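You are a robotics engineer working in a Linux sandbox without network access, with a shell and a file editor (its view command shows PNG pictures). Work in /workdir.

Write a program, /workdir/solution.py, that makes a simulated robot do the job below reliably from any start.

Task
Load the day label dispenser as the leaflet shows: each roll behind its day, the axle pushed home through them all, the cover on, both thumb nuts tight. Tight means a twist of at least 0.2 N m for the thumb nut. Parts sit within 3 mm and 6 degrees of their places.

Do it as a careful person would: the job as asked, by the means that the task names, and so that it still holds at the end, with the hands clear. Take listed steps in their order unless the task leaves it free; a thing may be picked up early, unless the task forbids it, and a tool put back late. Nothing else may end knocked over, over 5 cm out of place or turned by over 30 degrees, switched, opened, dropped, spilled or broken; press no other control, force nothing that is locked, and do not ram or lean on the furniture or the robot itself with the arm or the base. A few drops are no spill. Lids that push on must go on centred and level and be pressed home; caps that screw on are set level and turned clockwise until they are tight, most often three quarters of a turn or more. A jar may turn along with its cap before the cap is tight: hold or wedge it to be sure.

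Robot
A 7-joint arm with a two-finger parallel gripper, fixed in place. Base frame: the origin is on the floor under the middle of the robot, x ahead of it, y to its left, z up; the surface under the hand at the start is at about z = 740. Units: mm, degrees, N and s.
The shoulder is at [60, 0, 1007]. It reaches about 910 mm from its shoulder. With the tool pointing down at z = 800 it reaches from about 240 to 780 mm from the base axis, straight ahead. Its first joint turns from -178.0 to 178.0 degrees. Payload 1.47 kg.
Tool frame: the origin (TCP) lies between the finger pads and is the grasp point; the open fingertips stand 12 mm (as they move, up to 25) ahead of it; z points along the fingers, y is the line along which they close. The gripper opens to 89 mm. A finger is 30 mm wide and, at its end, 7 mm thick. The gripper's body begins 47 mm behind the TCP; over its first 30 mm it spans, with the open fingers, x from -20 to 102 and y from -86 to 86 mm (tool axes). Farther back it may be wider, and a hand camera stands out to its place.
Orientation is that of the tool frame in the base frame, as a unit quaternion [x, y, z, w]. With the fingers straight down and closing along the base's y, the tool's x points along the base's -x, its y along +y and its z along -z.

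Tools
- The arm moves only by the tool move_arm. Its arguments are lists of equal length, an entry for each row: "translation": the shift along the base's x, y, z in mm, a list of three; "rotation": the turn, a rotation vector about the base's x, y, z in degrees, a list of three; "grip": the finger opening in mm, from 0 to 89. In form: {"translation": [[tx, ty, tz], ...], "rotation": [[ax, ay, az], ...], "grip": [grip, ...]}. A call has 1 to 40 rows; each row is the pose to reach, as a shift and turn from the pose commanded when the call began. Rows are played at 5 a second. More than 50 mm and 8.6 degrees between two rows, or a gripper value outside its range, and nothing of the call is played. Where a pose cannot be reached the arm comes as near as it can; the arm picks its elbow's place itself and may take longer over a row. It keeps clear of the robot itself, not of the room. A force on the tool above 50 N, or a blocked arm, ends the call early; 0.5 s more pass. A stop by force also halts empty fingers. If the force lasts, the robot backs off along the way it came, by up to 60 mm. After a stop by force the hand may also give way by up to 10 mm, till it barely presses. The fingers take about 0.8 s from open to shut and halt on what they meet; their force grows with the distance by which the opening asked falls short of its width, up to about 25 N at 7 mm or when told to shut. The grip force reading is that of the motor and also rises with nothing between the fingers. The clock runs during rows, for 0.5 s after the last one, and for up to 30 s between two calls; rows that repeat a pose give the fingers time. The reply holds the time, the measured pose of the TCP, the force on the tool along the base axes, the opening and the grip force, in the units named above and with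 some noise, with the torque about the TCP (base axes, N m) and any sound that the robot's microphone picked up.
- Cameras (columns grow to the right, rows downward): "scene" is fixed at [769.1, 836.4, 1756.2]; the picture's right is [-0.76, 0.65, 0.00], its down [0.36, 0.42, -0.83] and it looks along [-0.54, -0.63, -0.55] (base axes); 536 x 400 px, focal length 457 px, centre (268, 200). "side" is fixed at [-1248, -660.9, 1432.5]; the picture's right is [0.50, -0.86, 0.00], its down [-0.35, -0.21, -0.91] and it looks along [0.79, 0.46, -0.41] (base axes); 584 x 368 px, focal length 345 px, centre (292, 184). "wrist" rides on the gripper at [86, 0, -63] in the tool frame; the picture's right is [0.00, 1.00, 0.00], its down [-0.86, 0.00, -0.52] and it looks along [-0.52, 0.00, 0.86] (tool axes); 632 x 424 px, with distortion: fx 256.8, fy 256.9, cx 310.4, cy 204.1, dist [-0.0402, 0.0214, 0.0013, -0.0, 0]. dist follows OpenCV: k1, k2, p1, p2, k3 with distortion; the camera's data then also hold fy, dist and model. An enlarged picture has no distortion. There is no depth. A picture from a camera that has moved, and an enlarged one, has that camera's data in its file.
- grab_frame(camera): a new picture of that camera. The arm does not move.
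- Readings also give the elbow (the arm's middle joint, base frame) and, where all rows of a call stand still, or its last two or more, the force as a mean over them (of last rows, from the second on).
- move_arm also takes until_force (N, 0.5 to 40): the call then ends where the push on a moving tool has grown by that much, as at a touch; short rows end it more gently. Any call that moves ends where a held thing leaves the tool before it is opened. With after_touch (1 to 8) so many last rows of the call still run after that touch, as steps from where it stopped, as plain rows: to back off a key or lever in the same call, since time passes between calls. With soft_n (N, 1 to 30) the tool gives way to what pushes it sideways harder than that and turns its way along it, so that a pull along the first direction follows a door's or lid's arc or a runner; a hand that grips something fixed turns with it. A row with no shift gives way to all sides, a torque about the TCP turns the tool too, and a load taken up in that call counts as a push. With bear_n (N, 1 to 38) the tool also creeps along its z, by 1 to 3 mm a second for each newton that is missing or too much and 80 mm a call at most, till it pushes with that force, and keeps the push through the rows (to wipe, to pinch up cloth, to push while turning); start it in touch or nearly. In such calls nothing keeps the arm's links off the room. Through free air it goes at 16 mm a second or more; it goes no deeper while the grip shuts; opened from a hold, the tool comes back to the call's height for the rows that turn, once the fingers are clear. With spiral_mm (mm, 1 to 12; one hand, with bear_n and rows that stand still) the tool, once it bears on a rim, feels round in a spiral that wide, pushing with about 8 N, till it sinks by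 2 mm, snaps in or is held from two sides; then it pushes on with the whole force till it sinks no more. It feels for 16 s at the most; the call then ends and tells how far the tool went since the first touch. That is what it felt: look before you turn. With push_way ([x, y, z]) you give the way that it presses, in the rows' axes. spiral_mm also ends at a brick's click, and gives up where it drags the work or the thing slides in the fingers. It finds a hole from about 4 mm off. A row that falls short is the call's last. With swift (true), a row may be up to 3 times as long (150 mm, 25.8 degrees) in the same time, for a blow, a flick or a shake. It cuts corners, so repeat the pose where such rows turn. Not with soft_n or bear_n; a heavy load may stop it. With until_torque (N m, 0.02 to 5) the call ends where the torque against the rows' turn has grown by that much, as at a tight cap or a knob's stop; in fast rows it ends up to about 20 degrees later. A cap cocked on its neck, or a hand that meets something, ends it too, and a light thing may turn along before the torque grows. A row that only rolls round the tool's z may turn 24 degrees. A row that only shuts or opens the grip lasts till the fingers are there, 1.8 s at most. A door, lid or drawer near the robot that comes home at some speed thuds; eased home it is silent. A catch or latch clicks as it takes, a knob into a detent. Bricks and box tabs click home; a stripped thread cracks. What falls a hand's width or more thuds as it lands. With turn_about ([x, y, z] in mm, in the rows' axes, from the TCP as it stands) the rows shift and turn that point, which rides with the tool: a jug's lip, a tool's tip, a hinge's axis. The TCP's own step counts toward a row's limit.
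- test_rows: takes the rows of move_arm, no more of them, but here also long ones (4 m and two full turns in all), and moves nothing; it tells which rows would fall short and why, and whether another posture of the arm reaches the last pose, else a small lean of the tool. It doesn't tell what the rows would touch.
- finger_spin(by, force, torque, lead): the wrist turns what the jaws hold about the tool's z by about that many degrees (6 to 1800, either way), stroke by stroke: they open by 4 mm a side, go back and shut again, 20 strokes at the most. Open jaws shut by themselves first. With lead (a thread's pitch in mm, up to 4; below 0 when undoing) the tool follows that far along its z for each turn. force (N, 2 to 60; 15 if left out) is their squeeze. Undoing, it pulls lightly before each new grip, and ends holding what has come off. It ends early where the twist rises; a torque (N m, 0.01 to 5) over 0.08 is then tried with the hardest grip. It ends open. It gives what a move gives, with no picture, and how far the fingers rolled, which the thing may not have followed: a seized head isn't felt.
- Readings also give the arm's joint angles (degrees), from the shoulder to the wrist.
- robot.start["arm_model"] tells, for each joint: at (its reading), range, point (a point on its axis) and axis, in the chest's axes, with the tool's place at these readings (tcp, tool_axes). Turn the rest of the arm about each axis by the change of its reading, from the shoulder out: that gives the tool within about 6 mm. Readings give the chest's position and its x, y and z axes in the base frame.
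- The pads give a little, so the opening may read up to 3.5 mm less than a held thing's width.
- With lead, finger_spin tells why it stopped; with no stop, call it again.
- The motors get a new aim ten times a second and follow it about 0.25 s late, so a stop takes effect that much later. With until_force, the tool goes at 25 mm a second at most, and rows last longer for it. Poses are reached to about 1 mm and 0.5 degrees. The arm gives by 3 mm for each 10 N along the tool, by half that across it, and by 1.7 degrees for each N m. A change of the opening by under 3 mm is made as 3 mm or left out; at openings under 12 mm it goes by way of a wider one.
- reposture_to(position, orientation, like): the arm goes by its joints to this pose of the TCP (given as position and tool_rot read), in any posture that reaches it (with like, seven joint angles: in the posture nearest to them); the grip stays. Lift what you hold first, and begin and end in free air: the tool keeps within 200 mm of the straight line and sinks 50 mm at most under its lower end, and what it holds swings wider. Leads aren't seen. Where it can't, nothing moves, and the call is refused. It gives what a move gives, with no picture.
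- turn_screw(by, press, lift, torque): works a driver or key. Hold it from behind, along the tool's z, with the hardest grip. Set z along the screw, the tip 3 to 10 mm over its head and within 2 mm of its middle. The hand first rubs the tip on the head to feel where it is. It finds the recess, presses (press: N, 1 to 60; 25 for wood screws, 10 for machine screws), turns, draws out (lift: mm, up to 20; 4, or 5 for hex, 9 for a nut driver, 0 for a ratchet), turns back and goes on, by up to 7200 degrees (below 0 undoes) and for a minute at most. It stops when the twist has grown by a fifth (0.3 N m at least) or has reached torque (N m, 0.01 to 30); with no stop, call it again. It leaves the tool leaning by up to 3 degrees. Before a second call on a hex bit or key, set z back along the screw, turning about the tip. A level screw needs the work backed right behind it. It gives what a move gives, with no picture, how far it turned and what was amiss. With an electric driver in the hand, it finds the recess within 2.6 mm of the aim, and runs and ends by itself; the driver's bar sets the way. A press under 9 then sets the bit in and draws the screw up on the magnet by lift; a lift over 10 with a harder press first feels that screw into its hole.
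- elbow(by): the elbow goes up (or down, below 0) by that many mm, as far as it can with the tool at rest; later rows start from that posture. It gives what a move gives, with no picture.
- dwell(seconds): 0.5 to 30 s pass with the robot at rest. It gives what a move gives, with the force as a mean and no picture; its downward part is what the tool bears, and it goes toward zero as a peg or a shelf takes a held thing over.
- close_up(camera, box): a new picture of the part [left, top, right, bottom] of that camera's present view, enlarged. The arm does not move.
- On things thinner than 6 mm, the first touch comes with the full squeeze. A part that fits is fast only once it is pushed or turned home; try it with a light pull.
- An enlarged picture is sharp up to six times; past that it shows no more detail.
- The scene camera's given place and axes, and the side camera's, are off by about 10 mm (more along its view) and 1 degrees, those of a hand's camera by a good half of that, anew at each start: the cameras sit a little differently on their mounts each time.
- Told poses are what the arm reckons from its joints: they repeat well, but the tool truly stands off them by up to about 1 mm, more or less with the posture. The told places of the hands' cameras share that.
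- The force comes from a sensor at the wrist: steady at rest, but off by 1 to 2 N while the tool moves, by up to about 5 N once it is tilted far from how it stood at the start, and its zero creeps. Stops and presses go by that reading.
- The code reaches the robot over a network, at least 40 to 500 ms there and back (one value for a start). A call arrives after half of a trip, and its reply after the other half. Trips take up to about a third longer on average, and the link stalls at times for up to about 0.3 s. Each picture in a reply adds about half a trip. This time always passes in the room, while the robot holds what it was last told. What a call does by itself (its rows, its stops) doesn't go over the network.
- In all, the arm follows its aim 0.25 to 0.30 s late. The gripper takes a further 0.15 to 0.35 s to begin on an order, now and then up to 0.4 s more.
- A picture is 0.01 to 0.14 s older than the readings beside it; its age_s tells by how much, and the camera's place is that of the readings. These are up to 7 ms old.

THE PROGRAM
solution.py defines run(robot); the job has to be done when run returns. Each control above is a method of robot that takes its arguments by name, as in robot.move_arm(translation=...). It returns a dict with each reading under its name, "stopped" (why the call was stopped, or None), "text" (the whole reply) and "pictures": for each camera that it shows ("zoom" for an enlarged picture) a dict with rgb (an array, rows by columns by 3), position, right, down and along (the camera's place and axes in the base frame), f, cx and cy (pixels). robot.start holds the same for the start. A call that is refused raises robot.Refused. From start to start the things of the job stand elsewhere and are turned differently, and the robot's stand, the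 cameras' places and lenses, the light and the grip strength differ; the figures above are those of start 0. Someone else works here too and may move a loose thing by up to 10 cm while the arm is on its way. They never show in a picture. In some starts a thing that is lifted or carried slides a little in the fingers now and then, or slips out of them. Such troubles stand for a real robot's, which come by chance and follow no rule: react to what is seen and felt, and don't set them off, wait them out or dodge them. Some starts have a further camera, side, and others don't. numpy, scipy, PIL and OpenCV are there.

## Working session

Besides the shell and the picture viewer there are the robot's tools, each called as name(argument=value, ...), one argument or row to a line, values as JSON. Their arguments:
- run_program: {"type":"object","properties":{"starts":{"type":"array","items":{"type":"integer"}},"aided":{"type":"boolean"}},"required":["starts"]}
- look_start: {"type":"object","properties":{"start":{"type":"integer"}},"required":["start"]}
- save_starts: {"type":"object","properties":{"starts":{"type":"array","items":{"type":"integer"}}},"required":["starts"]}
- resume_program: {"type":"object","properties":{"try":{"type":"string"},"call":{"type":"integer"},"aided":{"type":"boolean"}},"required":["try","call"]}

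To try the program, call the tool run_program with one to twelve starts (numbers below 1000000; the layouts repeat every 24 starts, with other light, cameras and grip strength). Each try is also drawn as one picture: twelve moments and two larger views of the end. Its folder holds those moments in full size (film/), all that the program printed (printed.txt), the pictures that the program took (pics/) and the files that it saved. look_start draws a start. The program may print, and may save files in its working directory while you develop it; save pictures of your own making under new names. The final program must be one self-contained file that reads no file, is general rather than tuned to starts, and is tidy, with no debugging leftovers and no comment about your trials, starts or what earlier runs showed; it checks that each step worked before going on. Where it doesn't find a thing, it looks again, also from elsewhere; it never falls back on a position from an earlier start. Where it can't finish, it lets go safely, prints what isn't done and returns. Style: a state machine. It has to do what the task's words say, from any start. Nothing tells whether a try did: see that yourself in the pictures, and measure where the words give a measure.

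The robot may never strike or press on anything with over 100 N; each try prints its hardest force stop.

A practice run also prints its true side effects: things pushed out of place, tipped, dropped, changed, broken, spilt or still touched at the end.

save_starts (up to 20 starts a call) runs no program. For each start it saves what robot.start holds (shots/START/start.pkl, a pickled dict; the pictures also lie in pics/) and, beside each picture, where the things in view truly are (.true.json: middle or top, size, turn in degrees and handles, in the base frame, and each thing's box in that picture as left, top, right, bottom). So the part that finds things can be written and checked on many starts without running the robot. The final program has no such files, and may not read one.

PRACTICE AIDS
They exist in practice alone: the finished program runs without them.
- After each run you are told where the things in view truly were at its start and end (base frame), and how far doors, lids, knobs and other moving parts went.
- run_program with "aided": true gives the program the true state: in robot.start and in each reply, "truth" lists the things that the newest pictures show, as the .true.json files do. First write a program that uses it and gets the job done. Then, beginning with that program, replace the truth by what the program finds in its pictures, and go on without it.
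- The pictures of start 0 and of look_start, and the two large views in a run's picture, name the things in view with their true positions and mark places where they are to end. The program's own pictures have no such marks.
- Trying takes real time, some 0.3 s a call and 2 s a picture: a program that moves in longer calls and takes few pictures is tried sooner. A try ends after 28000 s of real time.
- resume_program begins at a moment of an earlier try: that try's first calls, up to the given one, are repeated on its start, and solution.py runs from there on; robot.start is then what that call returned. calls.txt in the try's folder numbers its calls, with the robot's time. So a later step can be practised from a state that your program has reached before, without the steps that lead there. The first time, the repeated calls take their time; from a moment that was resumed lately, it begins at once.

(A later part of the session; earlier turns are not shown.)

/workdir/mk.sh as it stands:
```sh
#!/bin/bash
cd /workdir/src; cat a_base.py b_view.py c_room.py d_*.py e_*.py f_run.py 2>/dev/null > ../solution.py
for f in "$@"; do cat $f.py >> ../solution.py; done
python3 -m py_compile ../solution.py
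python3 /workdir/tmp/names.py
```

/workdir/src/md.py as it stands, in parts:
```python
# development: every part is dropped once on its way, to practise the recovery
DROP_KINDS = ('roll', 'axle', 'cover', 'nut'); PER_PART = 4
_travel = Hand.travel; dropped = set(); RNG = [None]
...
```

```bash
cd /workdir && cat src/d_spot.py src/dev.py; cat tmp/drops.py; cat lg.sh tl.sh tmp/s.py
```

```text
def work_area(view):
    """The pixels that look steeply enough at the table around the dispenser, less its day strip."""
    rows, cols = np.indices(view.free.shape)
    pixels = np.dstack([cols, rows])
    u, v, _ = view.on_level(pixels, 0.0).transpose(2, 0, 1)
    strip = view.outline(corners((-112, 112), (LABEL_V - 12, LABEL_V + 12), (LABEL_Z,)))
    return view.free & ~strip & (view.rays(pixels)[..., 2] < -0.6) & (u > -560) & (u < 325) & (v > -250) & (v < 430)


def patches(view, mask, smallest):
    """The convex outlines of a mask's patches, without lines and specks under `smallest` mm."""
    scale = view.f / view.camera.origin[2]
    mask = cv2.morphologyEx(mask.astype(np.uint8), cv2.MORPH_CLOSE, disc(5.0 * scale))
    outlines, _ = cv2.findContours(mask, cv2.RETR_EXTERNAL, cv2.CHAIN_APPROX_SIMPLE)
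    mask = cv2.morphologyEx(cv2.drawContours(mask, outlines, -1, 1, -1), cv2.MORPH_OPEN, disc(smallest * scale))
    outlines, _ = cv2.findContours(mask, cv2.RETR_EXTERNAL, cv2.CHAIN_APPROX_SIMPLE)
    return [cv2.convexHull(outline).astype(np.float32) for outline in outlines if cv2.contourArea(outline) > 10]


def dark_patches(view, area):
    plain = area & (tray_colour(view) < 0.25)
    return [patch for limit in (0.42, 0.55, 0.68) for patch in patches(view, plain & (view.val < limit), 13.0)]


def centre_of(outline):
    m = cv2.moments(outline)
    return np.array([m['m10'], m['m01']]) / m['m00']


UPRIGHT = [EZ]
LEVEL = [level(heading) for heading in range(-80, 91, 10)]


def match_patch(view, part, points, patch, axes):
    """The axis with which a round body at rest covers a patch best: (overlap, pose)."""
    best, middle = (0.0, None), centre_of(patch)
    for axis in axes:
        pose = axis_frame(view.on_level(middle, 20.0), axis)
        height = KNOB_R if part.kind == 'axle' else part.resting_height(pose)
        pose = Frame(view.on_level(middle, height), pose.axes)
        shape = cv2.convexHull(view.project(pose.out(points)).astype(np.float32))
        shift = middle - centre_of(shape)
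        shared = cv2.intersectConvexConvex(shape + shift.astype(np.float32), patch)[0]
        overlap = shared / (cv2.contourArea(shape) + cv2.contourArea(patch) - shared)
        if overlap > best[0]:
            best = (overlap, Frame(view.on_level(middle + shift, height), pose.axes))
    return best


def spot_roll(view, area, part):
    found = []
    for patch in patches(view, area & (part.likeness(view) > (0.2 if part.name == 'black' else 0.4)), 10.0):
        if part.name in ('brown', 'orange'):
            inside = cv2.fillConvexPoly(np.zeros(area.shape, np.uint8), patch.astype(np.int32), 1).astype(bool)
            if (np.percentile(view.val[inside & (view.sat > 0.1)], 70) > 0.88) != (part.name == 'orange'):
                continue
        found += [match_patch(view, part, part.points, patch, axes) for axes in (LEVEL, UPRIGHT)]
    return [match for match in found if match[0] > 0.35]


def spot_nut(view, area, part):
    found = []
    for patch in dark_patches(view, area):
        overlap, pose = match_patch(view, part, part.points, patch, LEVEL)
        found += [match_patch(view, part, part.points, patch, UPRIGHT), (overlap - 0.1, pose)]
    return [match for match in found if match[0] > 0.5]


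def spot_axle(view, area, part):
    """Looks for a knob from which a dark-flanked rod leads away."""
    found = []
    knob = part.solids[0]
    shade = np.log(view.val + 0.1)
    headings = np.radians(np.arange(0.0, 360.0, 0.5))[:, None]
    along = np.arange(16.0, 240.0, 4.0)

    def lane(start, side):
        x, y = along * np.cos(headings) - side * np.sin(headings), along * np.sin(headings) + side * np.cos(headings)
        return view.sample(shade, view.project(start + np.dstack([x, y, np.broadcast_to(-AXLE_DIP * along, x.shape)])))

    for patch in dark_patches(view, area):
        overlap, pose = match_patch(view, part, knob.points - knob.middle, patch, LEVEL)
        if overlap < 0.5:
            continue
        evidence = np.minimum(*[lane(pose.origin, s * 12.0) - np.minimum(lane(pose.origin, s * 3.0), lane(pose.origin, s * 5.5))
                                for s in (-1, 1)])
        seen = np.isfinite(evidence).mean(1) > 0.55
        score = np.where(seen, np.mean(np.nan_to_num(np.clip(evidence / 0.12, -1, 1), nan=0.4), axis=1), 0.0)
        score = np.convolve(np.tile(score, 3), np.ones(3) / 3, 'same')[len(score):-len(score)]
        axis = level(np.degrees(headings[score.argmax(), 0]))
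        on_rest = view.on_level(view.project(pose.origin), AXLE_REST[2])
        if abs(on_rest[1] - AXLE_REST[1]) < 7.0 and abs(axis[1]) < 0.07 and abs(on_rest[0] - knob.middle[0] * axis[0]) < 50.0:
            middle = on_rest - knob.middle[0] * axis
        else:
            axis = unit(axis - AXLE_DIP * EZ)
            middle = pose.origin - knob.middle[0] * axis
        found.append((score.max(), axis_frame(middle, axis)))
    return [match for match in found if match[0] > 0.3]


def spot_cover(view, area, part):
    """Looks for a bluish rectangle."""
    image = part.likeness(view) * ramp(view.sat, 0.45, 0.3)
    image[view.outline(corners((-WALL_OUT, WALL_OUT), (-30, 30), (0, 60)))] = 0.0
    image[~area] = np.nan
    res, steps = 2.0, np.arange(-400.0, 401.0, 2.0)
    inner = (2 * COVER_HALF[:2] / res).astype(int) | 1
    best = (0.0, None)
    for heading in np.arange(-90.0, 90.0, 2.0):
        frame = flat_frame(view.camera.origin * [1, 1, 0], heading)
        flat = np.nan_to_num(view.plan(image, frame, steps, steps, 16.0), nan=0.4)
        sums = [cv2.boxFilter(flat, -1, tuple(map(int, size)), normalize=False, borderType=cv2.BORDER_CONSTANT)
                for size in (inner, inner + 8)]
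        score = (2 * sums[0] - sums[1]) / inner.prod()
        row, col = np.unravel_index(score.argmax(), score.shape)
        if score[row, col] > best[0]:
            best = (score[row, col], Frame(frame.out([steps[col], steps[row], 15.0]), frame.axes))
    return [best] if best[0] > 0.45 else []


def spot(view, part):
    """Where in an overview the part might be, as (score, pose), the likeliest first."""
    finder = {'roll': spot_roll, 'axle': spot_axle, 'cover': spot_cover, 'nut': spot_nut}[part.kind]
    guesses = []
    for score, pose in sorted(finder(view, work_area(view), part), key=lambda match: -match[0]):
        if not any(part.lies_at(pose, other, 8.0, 30.0) for _, other in guesses):
            guesses.append((score, pose))
    return guesses


# ---- development only ----
import pickle, time, traceback, sys, os, glob, builtins
np.set_printoptions(precision=2, suppress=True, linewidth=160)
_log = open('log.txt', 'w', buffering=1)
say = builtins.print
def print(*a, **k):
    say(*a, file=_log, **k)
class Spy:
    def __init__(s, robot):
        s._r = robot; s.start = robot.start; s.Refused = robot.Refused; s.truth = {}; s.n = 0; s.t = 0; s.last = robot.start; s.verbose = True
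        s.take(robot.start)
    def take(s, r):
        nuts = 0
        for t in r.get('truth') or []:
            k = t['name']
            if k == 'thumb nut':
                k = k + str(nuts); nuts += 1
            s.truth[k] = t
        s.fresh = r.get('truth')
        if 't' in r: s.t = r['t']; s.last = r
    def __getattr__(s, k):
        f = getattr(s._r, k)
        def call(**kw):
            r = f(**kw); s.n += 1; s.take(r)
            if 'elbow' in r and k not in ('close_up', 'grab_frame'):
                W = np.array(r['position']) - 247 * Rotation.from_quat(r['tool_rot']).as_matrix()[:, 2] - SHOULDER; E = np.array(r['elbow']) - SHOULDER
                A = axis_frame([0, 0, 0], W).into(E); sw = np.degrees(np.arctan2(A[1], A[2]))
                if k == 'elbow' or abs(sw - getattr(s, '_sw', 0) if '_sw' in s.__dict__ else sw) > 20: print('   SWIVEL %d %.0f' % (s.n, sw), r['joint angles']); s._sw = sw
            if k not in ('close_up', 'grab_frame', 'test_rows'):
                extra = {a: b for a, b in r.items() if a not in ('stopped', 'text', 't', 'position', 'tool_rot', 'force', 'moment', 'grip_width', 'grip_force', 'joint angles', 'elbow', "joints allow a turn about the tool's z of", 'chest position', 'chest axes', 'truth', 'pictures', 'mean force')}
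                if s.verbose or extra or r['stopped']:
                    J = JOB[0]
                    p = np.array(r['position']); F = np.array(r.get('mean force', r['force'])); M = np.array(r['moment'])
                    if J and J.frame is not None: p = J.frame.into(p); F = F @ J.frame.axes; M = M @ J.frame.axes
                    o = {a: b for a, b in kw.items() if a not in ('translation', 'rotation', 'grip', 'push_way')}
                    print(f"   [{s.n} t={s.t}] {k if k != 'move_arm' else len(kw['grip'])} {o or ''} p={p.round(1)} F={F.round(1)} M={M} w={r['grip_width']} gf={r['grip_force']}", (r['stopped'] or '').replace('the force on the tool changed by as much as was asked', 'TOUCH').split('; the commanded')[0], {a: b for a, b in extra.items() if not a.startswith('stop')} or '', 'SHORT' if 'out of reach' in r['text'] else '')
            return r
        return call
JOB = [None]; TAG = ['']; EXTRA = [None]
_look = Eye.look
def look(self, points=None):
    v = _look(self, points)
    J = JOB[0]; v.n = self.robot.n; v.truth = self.robot.fresh
    fr = lambda f: None if f is None else (f.origin, f.axes)
    ok, jpg = cv2.imencode('.png', v.rgb[..., ::-1])
    pickle.dump(dict(png=jpg, f=v.f, centre=v.centre, told=fr(v.told), tool=fr(v.tool), opening=v.opening, mount=fr(self.mount), frame=fr(J.frame), truth=self.robot.fresh, tag=TAG[0], inD=True, tint=self.tint, extra=EXTRA[0], parts=flat(J.parts), within=fr(self.within)), open('w%04d.pk' % self.robot.n, 'wb'))
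    return v
Eye.look = look
def truth_frame(th):
    red = np.array(th['red label roll']['centre']); br = np.array(th['brown label roll']['centre'])
    h = round(heading_of(br - red) / 45) * 45
    o = red + 374 * level(h) - 35 * level(h + 90); o[2] = 740
    return flat_frame(o, h)
def tell(J, *names):
    for t in J.robot.fresh or []:
        if any(n in t['name'] for n in names):
            print('   TRUE', t['name'], J.frame.into(t['centre']).round(1), 'yaw', round(wrap(t['yaw'] - J.frame.heading), 1), 'tilt', t['tilt'], t['foot_top_z'], ('pitch %.1f' % axle_pitch(t)) if 'axle' in t['name'] else '', {k: v for k, v in t.items() if k not in ('name', 'centre', 'size', 'yaw', 'tilt', 'foot_top_z')} or '')
def peek(J, *names):
    """fresh truth of everything via the scene camera"""
    J.robot.grab_frame(camera='scene'); tell(J, *names)
def flat(o):
    if isinstance(o, Frame): return ('F', o.origin, o.axes)
    if isinstance(o, dict): return {k: flat(v) for k, v in o.items()}
    if isinstance(o, list): return [flat(v) for v in o]
    if type(o).__name__ == 'Part': return ('P', flat(o.__dict__))
    return o
def unflat(o):
    if isinstance(o, tuple) and len(o) == 3 and isinstance(o[0], str) and o[0] == 'F': return Frame(o[1], o[2])
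    if isinstance(o, tuple) and len(o) == 2 and isinstance(o[0], str) and o[0] == 'P':
        p = Part.__new__(Part); p.__dict__.update(unflat(o[1])); return p
    if isinstance(o, dict): return {k: unflat(v) for k, v in o.items()}
    if isinstance(o, list): return [unflat(v) for v in o]
    return o
def checkpoint(J, state):
    J.hand.note(J.robot.move_arm(translation=[[0, 0, 0]], rotation=[[0, 0, 0]], grip=[J.hand.grip]))
    d = dict(ip=J.parts.index(J.part) if J.part else None, job=flat({k: v for k, v in J.__dict__.items() if k not in ('robot', 'hand', 'eye', 'setbacks', 'traces')}), eye=flat({k: v for k, v in J.eye.__dict__.items() if k not in ('robot', 'hand')}),
             aim=(J.hand.aim_p, J.hand.aim_R, J.hand.grip), n=J.robot.n, state=state, t=J.robot.t, p=J.hand.p, truth=J.robot.truth)
    pickle.dump(d, open('c%04d.ck' % J.robot.n, 'wb')); print('CHECKPOINT', state, J.robot.n, J.robot.t)
def make(robot):
    """a fresh job, or the one whose checkpoint matches the resumed moment"""
    robot = Spy(robot)
    if robot.start['t'] < 1:
        J = Job(robot); JOB[0] = J; return J, 'locate'
    best = None
    for f in sorted(glob.glob('/workdir/runs/*/c*.ck'), reverse=True):
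        d = pickle.load(open(f, 'rb'))
        e = abs(d['t'] - robot.start['t']) * 0.02 + np.abs(d['p'] - robot.start['position']).max()
        if best is None or e < best[0]: best = (e, f, d)
    e, f, d = best; say('resume from', f, e)
    J = Job.__new__(Job); JOB[0] = J; J.robot = robot; J.hand = Hand(robot); J.hand.aim_p, J.hand.aim_R, J.hand.grip = d['aim']
    J.eye = Eye.__new__(Eye); J.eye.__dict__.update(unflat(d['eye'])); J.eye.robot, J.eye.hand = robot, J.hand
    J.__dict__.update(unflat(d['job'])); J.axle, J.cover = J.parts[7:9]; J.setbacks = {}; J.traces = []; J.__dict__.setdefault('inspected', True); [p.__dict__.setdefault('lost_at', None) for p in J.parts]; J.part = J.parts[d['ip']] if d['ip'] is not None else None; robot.n = d['n']; robot.truth = {**d['truth'], **robot.truth}
    return J, d['state']
def axle_pitch(t):
    ext = t['foot_top_z'][1] - t['foot_top_z'][0]; tilt = np.radians(t['tilt'])
    ps = np.radians(np.arange(0, 30, 0.05)); r = np.arccos(np.clip(np.cos(tilt) / np.cos(ps), -1, 1))
    return np.degrees(ps[np.abs(262 * np.sin(ps) + 22 * np.cos(ps) * (np.abs(np.cos(r)) + np.sin(r)) - ext).argmin()])
_measure = Job.measure
def measure(self, part, guess, view, *a, **k):
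    f = 'w%04d.pk' % view.n; d = pickle.load(open(f, 'rb')); d['tag'] = '%s %s' % (STATE[0], part)
    d['extra'] = flat(dict(kind=part.kind, name=part.name, guess=guess, a=list(a), k=k)); pickle.dump(d, open(f, 'wb'))
    pose, share = _measure(self, part, guess, view, *a, **k)
    key = {'roll': part.name + ' label', 'axle': 'axle', 'cover': 'cover', 'nut': 'thumb'}[part.kind]
    T = [t for t in self.robot.fresh or [] if key in t['name']]
    s = ''
    if T:
        t = min(T, key=lambda t: np.linalg.norm(self.frame.into(t['centre']) - pose.origin))
        s = 'err %s true yaw %.1f tilt %s' % ((pose.origin - self.frame.into(t['centre'])).round(1), wrap(t['yaw'] - self.frame.heading), t['tilt'])
    print('  MEASURE w%04d' % self.robot.n, part, 'q %.2f' % share, pose.origin.round(1), 'moved', (pose.origin - guess.origin).round(1), part.turn_onto(guess, pose).round(1), 'h %.1f z %.1f' % (pose.heading, np.degrees(np.arcsin(pose.axes[2, 0]))), s)
    TAG[0] = STATE[0]; EXTRA[0] = None
    return pose, share
Job.measure = measure
STATE = ['']
def final(J):
    T = J.robot.truth
    if not all(p.done for p in J.parts) or 'clear cover' not in T: return
    J.go(J.vantage(np.array([-60.0, 0, 50]), 330.0, (0.2, 0.4, -1)), OPEN); J.eye.look(); T = J.robot.truth
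    nuts = sorted((J.frame.into(t['centre']) for t in J.robot.fresh if 'thumb' in t['name']), key=lambda p: p[0])
    if len(nuts) < 2: print('FINAL nuts unseen'); return
    o = (nuts[0] + nuts[1]) / 2 - NUT_Z * EZ
    e = lambda k, p: J.frame.into(T[k]['centre']) - o - p.seat.origin
    rolls = np.array([e(p.name + ' label roll', p) for p in J.parts[:7]])
    print('FINAL rolls', np.abs(rolls).max(0).round(1), 'axle', e('axle rod', J.axle).round(1), 'cover', e('clear cover', J.cover).round(1))

_anyhow = fit_anyhow
def fit_anyhow(part, place, views, obstacles):
    J = JOB[0]; t0 = time.process_time(); pose, share = _anyhow(part, place, views, obstacles)
    pickle.dump(dict(ns=[v.n for v in views], place=place, kind=part.kind, name=part.name), open('x%04d.ex' % J.robot.n, 'wb'))
    key = part.name + ' label' if part.kind == 'roll' else 'thumb'
    T = [t for v in views for t in v.truth or [] if key in t['name']]; s = ''
    if T:
        t = min(T, key=lambda t: np.linalg.norm(J.frame.into(t['centre']) - pose.origin))
        s = 'err %s true yaw %.1f tilt %s' % ((pose.origin - J.frame.into(t['centre'])).round(1), wrap(t['yaw'] - J.frame.heading), t['tilt'])
    print('  EXAMINE', [v.n for v in views], part, 'q %.2f' % share, pose.origin.round(1), 'h %.0f tilt %.0f' % (pose.heading, np.degrees(np.arccos(pose.axes[2, 0]))), s, '%.1fs' % (time.process_time() - t0))
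    return pose, share
import sys,re,glob
for pat in sys.argv[1:]:
  for d in sorted(glob.glob('/workdir/runs/%s_*'%pat)):
    print(d.split('/')[-1]); L=open(d+'/log.txt').read().split('\n'); cur=None
    for i,l in enumerate(L):
        if l.startswith('DROP'):
            cur=l.split(' row')[0][5:]; key=cur.split()[0]+' label' if 'roll' in cur else 'thumb' if 'nut' in cur else cur
            T=[re.sub(' +',' ',m.split(key)[1].replace('roll','').replace('nut',''))[:75] for m in L[i+1:i+16] if m.startswith('   TRUE') and key in m]
            print(' ',l[5:].split(' w ')[0],'->',*T)
        elif l.startswith('TROUBLE') and 'dropped' not in l: print('       ',l[8:120])
        elif l.startswith(('PLACED','SKIPPED')): print('       ',l)
#!/bin/bash
# lg.sh 022_1 [pattern]
r=$(ls -d runs/${1/_/_start}); grep -E "${2:-MEASURE|TROUBLE|twists|frame}" $r/log.txt | cut -c1-${3:-190}
#!/bin/bash
# tl.sh 029_1 [from-pattern] [n]
r=$(ls -d runs/${1/_/_start}); grep -v "TRUE\|CHECKPOINT" $r/log.txt | sed -n "/${2:-.}/,\$p" | sed "s/{'until_force': \([0-9.]*\)}/uf\1/; s/  */ /g; s/stopped in row/row/" | cut -c1-${4:-170} | head -${3:-60}
exec(open('tmp/ld.py').read())
like='-l' in sys.argv; A=[a for a in sys.argv[1:] if a!='-l']; fs=[]
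for a in A:
    if '_' in a: run=glob.glob('runs/'+a.replace('_','_start'))[0]
    else: fs.append('%s/w%04d.pk'%(run,int(a)))
show(fs,like=like)
```

```bash
cd /workdir && sed -i 's/PER_PART = 4/PER_PART = 6/' src/md.py && ./mk.sh dev md && cat src/b_view.py
```

```text
class View:
    """An enlarged picture of the hand camera, with the camera's corrected place."""

    def __init__(self, picture, tool, opening, mount, within=WORLD, tint=None):
        self.rgb = picture['rgb']
        self.f = float(picture['f'])
        self.centre = np.array([picture['cx'], picture['cy']], float) - 0.5
        left, _, right = np.linalg.svd(np.column_stack([picture[k] for k in ('right', 'down', 'along')]))
        self.told = within.holding(Frame(picture['position'], left @ right))
        self.tool, self.opening = within.holding(tool), opening
        self.remount(mount)
        self.free = self.clear_of_fingers(1.2 if mount.origin.any() else 7.0)
        smooth = cv2.GaussianBlur(self.rgb.astype(np.float32), (0, 0), 0.8)
        self.white = white_of(smooth, self.free) if tint is None else tint
        self.colour = (smooth / self.white).astype(np.float32)
        self.hue, self.sat, self.val = cv2.split(cv2.cvtColor(self.colour, cv2.COLOR_RGB2HSV))

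    def remount(self, mount):
        self.camera = self.told.carry(mount)

    def project(self, points, camera=None):
        q = (camera or self.camera).into(points)
        return q[..., :2] / np.maximum(q[..., 2:], 1.0) * self.f + self.centre

    def rays(self, pixels):
        q = (np.asarray(pixels, float) - self.centre) / self.f
        return unit(np.concatenate([q, np.ones_like(q[..., :1])], -1) @ self.camera.axes.T)

    def on_level(self, pixels, z):
        """Where the pixels' rays meet the level plane at height z."""
        rays = self.rays(pixels)
        return self.camera.origin + rays * (z - self.camera.origin[2]) / np.minimum(rays[..., 2:], -1e-3)

    def scale_at(self, point):
        """Pixels to the millimetre at a point."""
        return self.f / max(self.camera.into(point)[2], 1.0)

    def outline(self, points):
        """The mask of the convex outline of a set of points."""
        mask = np.zeros(self.rgb.shape[:2], np.uint8)
        pixels = np.clip(self.project(points), -4000, 4000)
        cv2.fillConvexPoly(mask, cv2.convexHull(np.round(pixels * 4).astype(np.int32)), 1, shift=2)
        return mask.astype(bool)

    def clear_of_fingers(self, margin):
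        tip, inner = tip_ahead(self.opening), self.opening / 2.0
        blocks = [((-20, 20), (-52, 52), (-75, -47))]
        for s in (-1, 1):
            blocks.append(((-15, 15), (s * inner, s * (inner + 7)), (tip - 42, tip)))
            blocks.append(((-8, 8), (s * inner, s * (inner + 13)), (tip - 42, tip - 8)))
            blocks.append(((-15, 15), (s * min(inner - 2, 14), s * (inner + 42)), (tip - 80, tip - 56)))
            blocks.append(((-15, 15), (s * (inner - 3), s * (inner + 24)), (tip - 58, tip - 38)))
        free = np.ones(self.rgb.shape[:2], bool)
        for spans in blocks:
            free &= ~self.outline(self.tool.out(corners(*[(min(a) - margin, max(a) + margin) for a in spans])))
        return free

    def sample(self, image, pixels):
        """The image at the pixels (rows by columns by 2); NaN where it does not show the scene."""
        pixels = np.clip(pixels, -10, 5000).astype(np.float32)
        x, y = pixels[..., 0], pixels[..., 1]
        values = cv2.remap(image.astype(np.float32), x, y, cv2.INTER_LINEAR)
        seen = cv2.remap(self.free.astype(np.float32), x, y, cv2.INTER_LINEAR) > 0.99
        values[~seen] = np.nan
        return values

    def hued(self, middle, width):
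        return bell(wrap(self.hue - middle), 0.0, width)

    def plan(self, image, frame, us, vs, z):
        """The image as laid flat on the plane z of a frame; rows follow vs, columns us."""
        u, v = np.meshgrid(us, vs)
        return self.sample(image, self.project(frame.out(np.dstack([u, v, np.full_like(u, z)]))))


def corners(xs, ys, zs):
    return np.array([(x, y, z) for x in xs for y in ys for z in zs], float)


def bell(x, middle, width):
    return np.exp(-0.5 * ((x - middle) / width) ** 2)


def ramp(x, low, high):
    return np.clip((x - low) / (high - low), 0.0, 1.0)


def white_of(rgb, free):
    """The colour of a picture's bright neutral surfaces, which is mostly the table's."""
    top, low = rgb.max(2), rgb.min(2)
    plain = free & (top - low < 0.22 * top) & (top < 253)
    if plain.sum() < 500:
        return np.full(3, 230.0)
    plain &= top >= np.percentile(top[plain], 60)
    return np.median(rgb[plain], axis=0)


HUES = {'blue': (220, 16), 'yellow': (55, 10), 'red': (358, 9), 'green': (135, 18), 'orange': (27, 9)}


def label_maps(view):
    """How much each pixel looks like each of the brightly coloured day labels."""
    return {name: view.hued(*hue) * ramp(view.sat, 0.1, 0.3) for name, hue in HUES.items()}


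def find_strip(view, centre, half, headings, res):
    """Searches around `centre` for the row of day labels: (score, the dispenser's frame)."""
    ground = flat_frame(centre, 0.0)
    steps = np.arange(-half, half + res / 2, res)
    size = max(3, int(14 / res) | 1)
    maps = {}
    for name, image in label_maps(view).items():
        flat = np.nan_to_num(view.plan(image, ground, steps, steps, BASE_TOP))
        maps[name] = np.log(cv2.blur(flat, (size, size)) + 0.03)
    best = (-np.inf, None)
    for heading in headings:
        total = 0.0
        for name, image in maps.items():
            dx, dy, _ = BAY_U[DAYS.index(name)] * level(heading) / res
            total = total + cv2.warpAffine(image, np.array([[1, 0, -dx], [0, 1, -dy]]), image.shape[::-1],
                                           borderValue=np.log(0.03))
        total = cv2.GaussianBlur(total, (0, 0), 2.5 / res)
        row, col = np.unravel_index(total.argmax(), total.shape)
        if total[row, col] > best[0]:
            origin = ground.out([steps[col], steps[row], 0.0]) - LABEL_V * level(heading + 90)
            best = (total[row, col], flat_frame(origin, heading))
    return float(np.exp(best[0] / len(maps))), best[1]


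def steps_along(profiles, offsets, span):
    """For each row of profiles, where it rises most steeply and by how much."""
    slope = np.nan_to_num(profiles[:, 2 * span:] - profiles[:, :-2 * span], nan=-1e3)
    peak = np.clip(slope.argmax(1), 1, slope.shape[1] - 2)
    rows = np.arange(len(slope))
    before, at, after = (slope[rows, peak + k] for k in (-1, 0, 1))
    fine = np.clip(0.5 * (after - before) / np.maximum(2 * at - before - after, 1e-6), -1, 1)
    inside = (at >= before) & (at >= after) & (np.minimum(before, after) > -1e3)
    return offsets[peak + span] + fine * (offsets[1] - offsets[0]), np.where(inside, at, 0.0)


def sightings(view, frame, points, normals, found, good):
    """Packs what a view shows of the labels: their points and normals, the pixel normals and the pixels found."""
    good = good & ~behind_walls(frame.into(view.camera.origin), points)
    pixels = view.project(frame.out(found))
    tangent = unit(view.project(frame.out(found + np.cross(EZ, normals))) - pixels)
    across = tangent[:, ::-1] * [1, -1] / view.scale_at(frame.out([0, LABEL_V, BASE_TOP]))
    return points[good], normals[good], across[good], pixels[good]


def label_middles(view, frame, reach):
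    """Measures the middles of the brightly coloured labels."""
    points, found, good = [], [], []
    us, vs = (np.arange(-half - reach, half + reach, 0.5) for half in LABEL_HALF)
    for name, image in label_maps(view).items():
        middle = np.array([BAY_U[DAYS.index(name)], LABEL_V, LABEL_Z])
        flat = np.nan_to_num(view.plan(image, frame, middle[0] + us, middle[1] + vs, LABEL_Z))
        flat = cv2.GaussianBlur(cv2.blur(flat, (55, 39), borderType=cv2.BORDER_CONSTANT), (0, 0), 4.0)
        row, col = np.unravel_index(flat.argmax(), flat.shape)
        points += [middle] * 2
        found += [middle + [us[col], vs[row], 0.0]] * 2
        good += [flat[row, col] > 0.25] * 2
    return sightings(view, frame, np.array(points), np.tile([EX, EY], (len(HUES), 1)), np.array(found), np.array(good))


def label_edges(view, frame, reach):
    """Measures the borders of all labels."""
    points, normals = [], []
    for u in BAY_U:
        for s in (-1, 1):
            for k in np.linspace(-0.75, 0.75, 5):
                points += [(u + s * LABEL_HALF[0], LABEL_V + k * LABEL_HALF[1], LABEL_Z),
                           (u + k * LABEL_HALF[0], LABEL_V + s * LABEL_HALF[1], LABEL_Z)]
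                normals += [s * EX, s * EY]
    points, normals = np.array(points), np.array(normals)
    offsets = np.arange(-reach - 0.6, reach + 0.65, 0.1)
    darkest = cv2.GaussianBlur(view.rgb.min(2).astype(np.float32), (0, 0), 0.7)
    profiles = view.sample(darkest, view.project(frame.out(points[:, None] + offsets[:, None] * normals[:, None])))
    offset, strength = steps_along(profiles, offsets, 5)
    good = (strength > 18) & np.isfinite(profiles).all(1)
    return sightings(view, frame, points, normals, points + offset[:, None] * normals, good)


def behind_walls(eye, points, margin=4.0):
    """Which of the points (dispenser frame) an end wall hides from the eye."""
    k = np.linspace(0.03, 0.6, 40)[:, None, None]
    u, v, z = np.abs(points + k * (eye - points)).transpose(2, 0, 1)
    return ((u > WALL_IN - margin) & (u < WALL_OUT + margin) & (v < WALL_HALF + margin)
            & (z < WALL_TOP + margin)).any(0)


def calibrate(views, guesses):
    """Fits the camera's mount and the dispenser's frame to the label borders in all views.

    Also gives the share of the borders found, and how far any one view had to be shifted.
    """
    start = guesses[0]

    def unpack(x):
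        return (Frame(x[:3], turn(x[3:6])), flat_frame(start.origin + x[6:9], start.heading + x[9]),
                x[11:].reshape(-1, 3))

    def misfit(x):
        mount, frame, wobble = unpack(x)
        parts = []
        for view, (points, normals, across, pixels), off in zip(views, edges, wobble):
            seen = view.project(frame.out(points + x[10] * normals) + off, view.told.carry(mount))
            parts.append(((seen - pixels) * across).sum(1))
        return np.concatenate(parts)

    def beliefs(x):
        return np.concatenate([x[:6] / MOUNT_SPREAD, [start.origin[2] + x[8] - TABLE_NOMINAL, x[10] / 0.2], x[11:] / shake])

    x = np.zeros(11 + 3 * len(views))
    for measure, reach, noise, shake in ((label_middles, 20.0, 1.0, 0.3), (label_edges, 2.2, 0.4, 0.7),
                                         (label_edges, 1.2, 0.25, 0.3), (label_edges, 1.0, 0.2, 0.2)):
        edges = [measure(view, guess, reach) for view, guess in zip(views, guesses)]
        root = 1.0
        for _ in range(4):
            x = least_squares(lambda x: np.append(root * misfit(x) / noise, beliefs(x)), x, x_scale='jac', max_nfev=6).x
            root = 1.0 / np.hypot(1.0, misfit(x) / noise)
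        mount, frame, wobble = unpack(x)
        for view in views:
            view.remount(mount)
        guesses = [frame.moved(off) for off in wobble]
    gaps = np.abs(misfit(x))
    return mount, frame, float(np.sum(gaps < 0.3)) / (20 * len(DAYS) * len(views)), float(np.abs(wobble).max())


class Eye:
    """The hand camera."""

    def __init__(self, robot, hand):
        self.robot, self.hand = robot, hand
        self.mount, self.within, self.tint = WORLD, WORLD, None
        picture = robot.start['pictures']['wrist']
        self.size = np.array(picture['rgb'].shape[1::-1], float)
        self.f, self.centre = picture['f'], np.array([picture['cx'], picture['cy']])
        self.in_tool = hand.frame.holding(View(picture, hand.frame, hand.width, self.mount).told)

    def look(self, points=None):
        """A picture, enlarged to the given points if there are any."""
        low, high = np.zeros(2), self.size
        if points is not None:
            q = self.hand.frame.carry(self.in_tool).carry(self.mount).into(self.within.out(points))
            q = q[:, :2] / np.maximum(q[:, 2:], 1.0)
            pixels = np.clip(q * (1 - 0.02 * np.minimum((q ** 2).sum(1), 1.5))[:, None] * self.f + self.centre, 0, self.size)
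            part = np.clip((np.ptp(pixels, axis=0) / self.size).max(), 1 / 6.0, 1.0)
            low = np.clip((pixels.min(0) + pixels.max(0) - part * self.size) / 2, 0, (1 - part) * self.size)
            high = low + part * self.size
        reply = self.robot.close_up(camera='wrist', box=[int(k) for k in (*low, *high)])
        return View(reply['pictures']['zoom'], self.hand.frame, self.hand.width, self.mount, self.within, self.tint)


def viewpoint(target, distance, R, off_axis=0.0):
    """The TCP that shows the target at this distance, `off_axis` degrees clear of the picture's middle."""
    return target - R @ (LENS + distance * turn(off_axis * EY) @ LENS_ALONG)
```

run_program(
  starts=[1,2,14],
  aided=true,
)

```text
start 1: the program ran to its end; ended at 1481 s after 696 calls; force stops 0; side effects: none; picture: runs/040_start1/film.png
truly, at the start (base frame, mm): blue label roll middle [570.0, -343.0, 770.0], turned 0.0 degrees; yellow label roll middle [656.0, -259.0, 770.0], turned 0.0 degrees; red label roll middle [570.0, -399.0, 770.0], turned 0.0 degrees; brown label roll middle [570.0, -231.0, 770.0], turned 0.0 degrees; green label roll middle [656.0, -371.0, 770.0], turned 0.0 degrees; orange label roll middle [570.0, -287.0, 770.0], turned 0.0 degrees; black label roll middle [656.0, -315.0, 770.0], turned 0.0 degrees; axle rod middle [421.0, -94.0, 748.0], turned 22.0 degrees; clear cover middle [691.0, 57.0, 755.0], turned -79.0 degrees; thumb nut middle [473.0, -265.0, 748.0], turned -72.0 degrees; thumb nut middle [380.0, -232.0, 748.0], turned -95.0 degrees
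truly, at the end (base frame, mm): blue label roll middle [606.0, 67.0, 786.0], turned -180.0 degrees; yellow label roll middle [604.0, 36.0, 786.0], turned 0.0 degrees; red label roll middle [607.0, 5.0, 786.0], turned 180.0 degrees; brown label roll middle [605.0, -24.0, 785.0], turned 0.0 degrees; green label roll middle [606.0, -55.0, 786.0], turned -2.0 degrees; orange label roll middle [514.0, -74.0, 755.0], turned -169.0 degrees; black label roll middle [659.0, -315.0, 770.0], turned 0.0 degrees; axle rod middle [413.0, -76.0, 748.0], turned 25.0 degrees; clear cover middle [691.0, 57.0, 755.0], turned -79.0 degrees; thumb nut middle [473.0, -265.0, 748.0], turned -72.0 degrees; thumb nut middle [380.0, -232.0, 748.0], turned -95.0 degrees; day label leaflet middle [895.0, -69.0, 873.0], turned -94.0 degrees; bearing ring middle [550.0, 340.0, 745.0], turned -90.0 degrees; spacer sleeve middle [650.0, 340.0, 752.0], turned -90.0 degrees

start 2: the program ran to its end; ended at 2120 s after 1152 calls; force stops 0; side effects: dl nut0 on the floor; picture: runs/040_start2/film.png
truly, at the start (base frame, mm): blue label roll middle [161.0, -646.0, 770.0], turned -45.0 degrees; yellow label roll middle [281.0, -647.0, 770.0], turned -45.0 degrees; red label roll middle [121.0, -685.0, 770.0], turned -45.0 degrees; brown label roll middle [240.0, -567.0, 770.0], turned -45.0 degrees; green label roll middle [202.0, -726.0, 770.0], turned -45.0 degrees; orange label roll middle [200.0, -606.0, 770.0], turned -45.0 degrees; black label roll middle [242.0, -687.0, 770.0], turned -45.0 degrees; axle rod middle [284.0, -297.0, 748.0], turned -42.0 degrees; clear cover middle [505.0, -515.0, 755.0], turned -137.0 degrees; thumb nut middle [174.0, -458.0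, 748.0], turned -103.0 degrees; thumb nut middle [77.0, -444.0, 748.0], turned -147.0 degrees; day label leaflet middle [484.0, -761.0, 873.0], turned -137.0 degrees
truly, at the end (base frame, mm): blue label roll middle [474.0, -379.0, 786.0], turned -45.0 degrees; yellow label roll middle [454.0, -403.0, 786.0], turned 135.0 degrees; red label roll middle [432.0, -425.0, 786.0], turned 135.0 degrees; brown label roll middle [411.0, -447.0, 786.0], turned -45.0 degrees; green label roll middle [388.0, -469.0, 786.0], turned 135.0 degrees; orange label roll middle [367.0, -491.0, 786.0], turned -45.0 degrees; black label roll middle [345.0, -510.0, 786.0], turned -45.0 degrees; axle rod middle [401.0, -456.0, 785.0], turned -135.0 degrees; clear cover middle [410.0, -446.0, 821.0], turned -135.0 degrees; thumb nut middle [-53.0, 1737.0, 8.0], turned 149.0 degrees; thumb nut middle [493.0, -362.0, 832.0], turned -85.0 degrees; bearing ring middle [629.0, -148.0, 745.0], turned -135.0 degrees; spacer sleeve middle [700.0, -219.0, 752.0], turned -135.0 degrees; day label leaflet middle [486.0, -764.0, 873.0], turned -136.0 degrees
skipped SUN nut 1149

start 14: the program ran to its end; ended at 1611 s after 987 calls; force stops 0; side effects: dl mon on the floor; picture: runs/040_start14/film.png
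truly, at the start (base frame, mm): blue label roll middle [457.0, 179.0, 770.0], turned -90.0 degrees; yellow label roll middle [541.0, 93.0, 770.0], turned -90.0 degrees; red label roll middle [401.0, 179.0, 770.0], turned -90.0 degrees; brown label roll middle [569.0, 179.0, 770.0], turned -90.0 degrees; green label roll middle [429.0, 93.0, 770.0], turned -90.0 degrees; orange label roll middle [513.0, 179.0, 770.0], turned -90.0 degrees; black label roll middle [485.0, 93.0, 770.0], turned -90.0 degrees; axle rod middle [843.0, 323.0, 748.0], turned -19.0 degrees; clear cover middle [719.0, 9.0, 753.0], turned 177.0 degrees; thumb nut middle [544.0, 255.0, 748.0], turned -178.0 degrees; thumb nut middle [492.0, 287.0, 748.0], turned 168.0 degrees; day label leaflet middle [610.0, -149.0, 873.0], turned 179.0 degrees
truly, at the end (base frame, mm): blue label roll middle [1835.0, 2073.0, 26.0], turned 39.0 degrees; yellow label roll middle [838.0, 145.0, 785.0], turned -90.0 degrees; red label roll middle [808.0, 144.0, 786.0], turned -90.0 degrees; brown label roll middle [777.0, 144.0, 786.0], turned -90.0 degrees; green label roll middle [744.0, 143.0, 786.0], turned -90.0 degrees; orange label roll middle [713.0, 143.0, 786.0], turned 90.0 degrees; black label roll middle [683.0, 143.0, 786.0], turned -91.0 degrees; axle rod middle [760.0, 144.0, 785.0], turned 180.0 degrees; clear cover middle [717.0, -5.0, 751.0], turned 177.0 degrees; thumb nut middle [546.0, 251.0, 748.0], turned 156.0 degrees; thumb nut middle [492.0, 287.0, 748.0], turned 168.0 degrees
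skipped blue roll 266
skipped axle 801
skipped cover 986
```

```bash
cd /workdir && python3 tmp/drops.py 040; for s in 1 2 14; do grep -h "EXAMINE\|Traceback\|Error\|END" runs/040_start$s/log.txt | cut -c1-200; echo; done
```

```text
040_start1
  blue roll row 7 of 15 [-112.  -22.  165.] ->  [-113.1 -81.4 11.9] yaw 64.9 tilt 0 [740.0, 765.0] 
        PLACED blue roll 1
  yellow roll row 1 of 12 [-234.  -52.  140.] ->  [-255.1 -52.2 32.9] yaw -17.1 tilt 121 [741.0, 804.0] 
        PLACED yellow roll 1
  red roll row 4 of 15 [-273.   -3.  165.] ->  [-290. -2.2 33.9] yaw 89.9 tilt 90 [741.0, 807.0] 
        PLACED red roll 2
  brown roll row 3 of 9 [-141.   14.  165.] ->  [-151. 25.7 27.9] yaw -137.1 tilt 53 [732.0, 804.0] 
        take brown roll the fingers met something beside the brown roll
        PLACED brown roll 2
  green roll row 10 of 12 [-31.   0. 140.] ->  [-62. 0.6 45.9] yaw -90.1 tilt 90 [751.0, 821.0] 
        PLACED green roll 1
  orange roll row 6 of 9 [-95.   0. 165.] ->  [-50.9 103.6 20.9] yaw 99.9 tilt 166 [742.0, 781.0] 
        fit_roll orange roll the orange roll did not go down into its place
        fit_roll orange roll the orange roll did not go down into its place
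        fit_roll orange roll the orange roll did not go down into its place
        fit_roll orange roll the orange roll did not go down into its place
        fit_roll orange roll the orange roll did not go down into its place
        fit_roll orange roll the orange roll did not go down into its place
        fit_roll orange roll the orange roll did not go down into its place
        fit_roll orange roll the orange roll did not go down into its place
040_start14
  blue roll row 7 of 14 [-113.   40.  165.] ->  [1059. 1930.3 -714.1] yaw 39.0 tilt 90 [-5.0, 56.0] 
        search blue roll the blue roll was not found
        search blue roll the blue roll was not found
        search blue roll the blue roll was not found
        search blue roll the blue roll was not found
        search blue roll the blue roll was not found
        SKIPPED blue roll
  yellow roll row 6 of 10 [-21. -12. 142.] ->  [-19. -55.2 25.9] yaw -179.0 tilt 90 [729.0, 803.0] 
        PLACED yellow roll 1
  red roll row 3 of 13 [-273.   47.  140.] ->  [-300.1 33.6 29.9] yaw -92.0 tilt 90 [739.0, 800.0] 
        PLACED red roll 1
  brown roll row 2 of 9 [-175.   33.  165.] ->  [-149.1 48.7 25.9] yaw 179.0 tilt 90 [733.0, 799.0] 
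        PLACED brown roll 1
  green roll row 5 of 11 [-189.  -23.  165.] ->  [-223.1 33.7 29.9] yaw -90.0 tilt 90 [734.0, 806.0] 
        PLACED green roll 1
  orange roll row 2 of 9 [-229.   32.  165.] ->  [-270.1 33.7 29.9] yaw 87.0 tilt 90 [742.0, 798.0] 
        take orange roll the hand was stopped: stopped in row 5: the held thing left the tool; the commanded pose is now
        PLACED orange roll 2
  black roll row 1 of 9 [-290.  -51.  165.] ->  [-302. -50.4 31.9] yaw -42.0 tilt 99 [736.0, 807.0] 
        PLACED black roll 1
  axle row 8 of 40 [-64. 133. 165.] ->  rod [-98.2 190.7 7.9] yaw -26.0 tilt 80 [732.0, 764.0] pitch 1.5 
        push_axle axle the knob of the axle is not seen at the bore
        take axle the fingers did not close on the axle
        push_axle axle the knob of the axle is not seen at the bore
        SKIPPED axle
        take cover the hand was stopped: stopped in row 6: the held thing left the tool; the commanded pose is now the m
        survey cover the cover was not found
        survey cover the cover was not found
        survey cover the cover was not found
        survey cover the cover was not found
        survey cover the cover was not found
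        SKIPPED cover
040_start2
  blue roll row 7 of 15 [-110.  -20.  165.] ->  [-172. -156.4 27.6] yaw -92.3 tilt 90 [734.0, 798.0] 
        PLACED blue roll 2
  yellow roll row 7 of 12 [-30. -33. 140.] ->  [-90.2 -65.6 21.6] yaw 48.7 tilt 161 [739.0, 782.0] 
        PLACED yellow roll 1
  red roll row 11 of 15 [-33. -13. 165.] ->  [-8.6 1.2 48.6] yaw -139.3 tilt 23 [761.0, 812.0] 
        PLACED red roll 1
  brown roll row 2 of 9 [-174.   23.  165.] ->  [-195.1 34.6 31.6] yaw -90.3 tilt 90 [734.0, 807.0] 
        PLACED brown roll 1
  green roll row 5 of 11 [-161.  -43.  141.] ->  [-108.3 -160.9 25.6] yaw -111.3 tilt 31 [740.0, 789.0] 
        PLACED green roll 1
  orange roll row 5 of 9 [-130.    3.  165.] ->  [-152. 11.1 27.6] yaw -90.3 tilt 90 [730.0, 803.0] 
        PLACED orange roll 1
  black roll row 2 of 9 [-255.  -47.  165.] ->  [-289.3 -6.6 31.6] yaw -90.3 tilt 90 [739.0, 801.0] 
        PLACED black roll 1
  axle row 6 of 20 [-69.  67. 165.] ->  rod [-124.9 213.9 9.6] yaw -133.3 tilt 59 [730.0, 767.0] pitch 1.5 
        fit_axle axle the arm was stopped on its way: stopped in row 5: the held thing left the tool; the commanded pose
        PLACED axle 2
  cover row 5 of 7 [-45.   0. 140.] ->  [ 4.4 -92.9 16.6] yaw 179.7 tilt 180 [752.0, 758.0] 
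        PLACED cover 1
  MON nut row 11 of 13 [117.  -0. 140.] ->  [1224.5 1865.6 -730.4] yaw 103.7 tilt 180 [0.0, 16.0]   [-233.7 238.5 9.6] yaw 167.7 tilt 0 [740.0, 756.0] 
        fit_nut MON nut the arm was stopped on its way: stopped in row 9: the held thing left the tool; the commanded po
        search SUN nut the SUN nut was not found
        search SUN nut the SUN nut was not found
        search SUN nut the SUN nut was not found
        search SUN nut the SUN nut was not found
        search SUN nut the SUN nut was not found
        search SUN nut the arm was stopped on its way: out of reach
        SKIPPED SUN nut
  EXAMINE [75, 77, 79] blue roll q 0.85 [-111.4  -81.8   12.9] h -20 tilt 3 err [ 1.7 -0.4  1. ] true yaw 64.9 tilt 0 2.1s
  EXAMINE [144, 146, 149] yellow roll q 0.86 [-253.2  -52.7   33.6] h -5 tilt 54 err [ 1.9 -0.5  0.7] true yaw -17.1 tilt 121 1.9s
  EXAMINE [196, 198, 200] red roll q 0.86 [-289.2   -3.7   34.6] h -0 tilt 91 err [ 0.9 -1.5  0.6] true yaw 89.9 tilt 90 1.9s
  EXAMINE [257, 259, 261] brown roll q 0.95 [-149.5   25.1   27.6] h 175 tilt 51 err [ 1.4 -0.5 -0.3] true yaw -137.1 tilt 53 2.1s
  EXAMINE [293, 295, 297] brown roll q 0.93 [-149.8   25.2   27.7] h 175 tilt 52 err [ 1.2 -0.4 -0.2] true yaw -137.1 tilt 53 2.0s
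  EXAMINE [341, 343, 345] green roll q 0.81 [-60.7  -0.5  46.3] h 0 tilt 91 err [ 1.3 -1.1  0.4] true yaw -90.1 tilt 90 2.1s
  EXAMINE [419, 421, 423] orange roll q 0.89 [-50.  103.   21.6] h -166 tilt 15 err [ 0.9 -0.6  0.7] true yaw 99.9 tilt 166 1.5s
END done calls 695 t 1480.4 ['orange roll', 'black roll', 'axle', 'cover', 'MON nut', 'SUN nut']

  EXAMINE [76, 78, 80] blue roll q 0.73 [-173.5 -157.5   26.7] h -1 tilt 90 err [-1.5 -1.1 -0.9] true yaw -92.3 tilt 90 2.0s
  EXAMINE [163, 165, 167] yellow roll q 0.73 [-90.7 -66.8  21.4] h 130 tilt 18 err [-0.5 -1.3 -0.2] true yaw 48.7 tilt 161 2.0s
  EXAMINE [238, 240, 242] red roll q 0.63 [-8.9  0.6 46.4] h -1 tilt 21 err [-0.4 -0.6 -2.2] true yaw -139.3 tilt 23 1.7s
  EXAMINE [295, 298, 300] brown roll q 0.71 [-195.7   33.7   31.5] h 0 tilt 90 err [-0.7 -1.  -0.1] true yaw -90.3 tilt 90 2.1s
  EXAMINE [381, 383, 385] green roll q 0.69 [-109.2 -162.1   24.3] h -108 tilt 29 err [-0.9 -1.2 -1.3] true yaw -111.3 tilt 31 2.1s
  EXAMINE [427, 429, 431] orange roll q 0.74 [-151.6   10.    26.5] h -0 tilt 91 err [ 0.5 -1.1 -1.1] true yaw -90.3 tilt 90 2.1s
  EXAMINE [473, 475, 477] black roll q 0.55 [-290.8   -7.8   30.7] h -0 tilt 91 err [-1.5 -1.2 -0.9] true yaw -90.3 tilt 90 1.9s
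  EXAMINE [647, 649, 651] MON nut q 0.81 [-233.6  238.     8.4] h -80 tilt 17 err [ 0.1 -0.5 -1.2] true yaw 167.7 tilt 0 1.8s
  EXAMINE [691, 693, 695] MON nut q 0.65 [-173.1 -166.    13.8] h 177 tilt 85 err [ 3.2 -1.2 -0.8] true yaw 85.7 tilt 90 2.1s
  EXAMINE [766, 768, 770] SUN nut q 0.00 [-84.1   1.8   5.9] h 175 tilt 100 err [-201.4    1.2  -87.7] true yaw -130.3 tilt 180 1.9s
  EXAMINE [772, 774, 776] SUN nut q 0.62 [117.4  -2.6  93.2] h 72 tilt 157 err [ 0.1 -3.3 -0.4] true yaw -130.3 tilt 180 1.7s
  EXAMINE [778, 780, 782] SUN nut q 0.12 [99.1 24.3 41.9] h 145 tilt 55 err [-18.2  23.7 -51.7] true yaw -130.3 tilt 180 1.8s
  EXAMINE [784, 786, 788] SUN nut q 0.44 [-251.3 -212.5   51.5] h 104 tilt 74 err [-368.6 -213.1  -42.1] true yaw -130.3 tilt 180 1.7s
  EXAMINE [790, 792, 794] SUN nut q 0.19 [-173.8  459.8   32. ] h -90 tilt 70 err [-291.1  459.2  -61.6] true yaw -130.3 tilt 180 1.9s
  EXAMINE [834, 836, 838] SUN nut q 0.00 [-107.4    6.9    3.5] h -87 tilt 96 err [-224.7    6.3  -90.1] true yaw -130.3 tilt 180 1.8s
  EXAMINE [840, 842, 844] SUN nut q 0.32 [ 83.  101.1   6.1] h -179 tilt 89 err [-34.3 100.5 -87.5] true yaw -130.3 tilt 180 1.9s
  EXAMINE [846, 848, 850] SUN nut q 0.68 [116.8  -0.9  93.4] h 174 tilt 173 err [-0.5 -1.5 -0.2] true yaw -130.3 tilt 180 1.6s
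  EXAMINE [852, 854, 856] SUN nut q 0.00 [-509.5  277.6  -21. ] h -2 tilt 63 err [-626.8  277.  -114.6] true yaw -130.3 tilt 180 1.9s
  EXAMINE [858, 860, 862] SUN nut q 0.46 [-250.  -211.7   52.8] h 110 tilt 74 err [-367.3 -212.3  -40.8] true yaw -130.3 tilt 180 1.7s
  EXAMINE [903, 905, 907] SUN nut q 0.00 [-108.    -0.9    4. ] h -104 tilt 46 err [-225.3   -1.5  -89.6] true yaw -130.3 tilt 180 1.5s
  EXAMINE [909, 911, 913] SUN nut q 0.48 [-347.6 -211.2   58. ] h 89 tilt 90 err [-464.9 -211.8  -35.6] true yaw -130.3 tilt 180 1.6s
  EXAMINE [915, 917, 919] SUN nut q 0.00 [-103.9   -8.5  -17. ] h 15 tilt 78 err [-221.2   -9.1 -110.6] true yaw -130.3 tilt 180 1.8s
  EXAMINE [921, 923, 925] SUN nut q 0.03 [138.2   7.1  40.2] h 31 tilt 65 err [ 20.9   6.5 -53.4] true yaw -130.3 tilt 180 1.9s
  EXAMINE [927, 929, 931] SUN nut q 0.46 [-249.5 -213.    55.1] h 106 tilt 73 err [-366.8 -213.6  -38.5] true yaw -130.3 tilt 180 1.8s
  EXAMINE [975, 977, 979] SUN nut q 0.00 [-82.7  20.9 -15. ] h 180 tilt 90 err [-200.    20.2 -108.6] true yaw -130.3 tilt 180 1.7s
  EXAMINE [981, 983, 985] SUN nut q 0.24 [ 82.6 100.5   9.6] h 180 tilt 89 err [-34.7  99.8 -84. ] true yaw -130.3 tilt 180 1.8s
  EXAMINE [987, 989, 991] SUN nut q 0.12 [148.1  -1.2  54.3] h 177 tilt 58 err [ 30.7  -1.8 -39.3] true yaw -130.3 tilt 180 1.6s
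  EXAMINE [993, 995, 997] SUN nut q 0.00 [-104.6   -8.9  -14. ] h 3 tilt 74 err [-222.    -9.5 -107.6] true yaw -130.3 tilt 180 1.7s
  EXAMINE [999, 1001, 1003] SUN nut q 0.13 [102.9  28.1  40.3] h 143 tilt 56 err [-14.4  27.5 -53.3] true yaw -130.3 tilt 180 1.6s
  EXAMINE [1045, 1047, 1049] SUN nut q 0.00 [-111.1   -3.5   12. ] h 86 tilt 45 err [-228.4   -4.1  -81.6] true yaw -130.3 tilt 180 1.8s
  EXAMINE [1051, 1053, 1055] SUN nut q 0.36 [77.  98.9  8.9] h -0 tilt 89 err [-40.4  98.3 -84.7] true yaw -130.3 tilt 180 1.7s
  EXAMINE [1057, 1059, 1061] SUN nut q 0.00 [-108.1  -11.5   -9.9] h 10 tilt 91 err [-225.5  -12.1 -103.5] true yaw -130.3 tilt 180 2.0s
  EXAMINE [1063, 1065, 1067] SUN nut q 0.07 [97.3 24.7 34.3] h 124 tilt 58 err [-20.   24.1 -59.3] true yaw -130.3 tilt 180 1.8s
  EXAMINE [1070, 1073, 1075] SUN nut q 0.01 [129.8   9.4  42. ] h -2 tilt 63 err [ 12.5   8.8 -51.6] true yaw -130.3 tilt 180 1.7s
  EXAMINE [1126, 1128, 1130] SUN nut q 0.00 [-107.2    0.8    4. ] h -104 tilt 46 err [-224.5    0.2  -89.6] true yaw -130.3 tilt 180 1.8s
  EXAMINE [1132, 1134, 1136] SUN nut q 0.23 [-99.7 388.4   5. ] h -91 tilt 69 err [-217.   387.8  -88.6] true yaw -130.3 tilt 180 1.8s
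  EXAMINE [1139, 1142, 1145] SUN nut q 0.09 [135.5  -2.9  45.8] h 50 tilt 96 err [ 18.2  -3.5 -47.9] true yaw -130.3 tilt 180 1.7s
END done calls 1151 t 2120.1 []

  EXAMINE [300, 302, 305] yellow roll q 0.96 [-19.  -57.2  26. ] h -89 tilt 90 err [-0.  -2.   0.1] true yaw -179.0 tilt 90 1.8s
  EXAMINE [353, 355, 357] red roll q 0.92 [-300.3   32.3   29.8] h -2 tilt 90 err [-0.2 -1.4 -0.1] true yaw -92.0 tilt 90 2.1s
  EXAMINE [408, 410, 413] brown roll q 0.87 [-148.8   46.7   26.2] h 88 tilt 90 err [ 0.3 -2.   0.3] true yaw 179.0 tilt 90 2.0s
  EXAMINE [465, 467, 470] green roll q 0.94 [-223.    32.4   29.5] h 0 tilt 90 err [ 0.1 -1.3 -0.4] true yaw -90.0 tilt 90 2.0s
  EXAMINE [514, 516, 519] orange roll q 0.99 [-269.6   31.9   29.9] h -3 tilt 90 err [ 0.5 -1.8 -0. ] true yaw 87.0 tilt 90 1.8s
  EXAMINE [548, 550, 552] orange roll q 0.98 [-263.9   32.7   30. ] h -4 tilt 90 err [ 0.2 -1.9  0.1] true yaw 86.0 tilt 90 2.0s
  EXAMINE [627, 629, 631] black roll q 0.89 [-302.7  -52.1   32.3] h 27 tilt 81 err [-0.6 -1.8  0.4] true yaw -42.0 tilt 99 2.0s
END choose calls 986 t 1609.2 ['MON nut', 'SUN nut']
```

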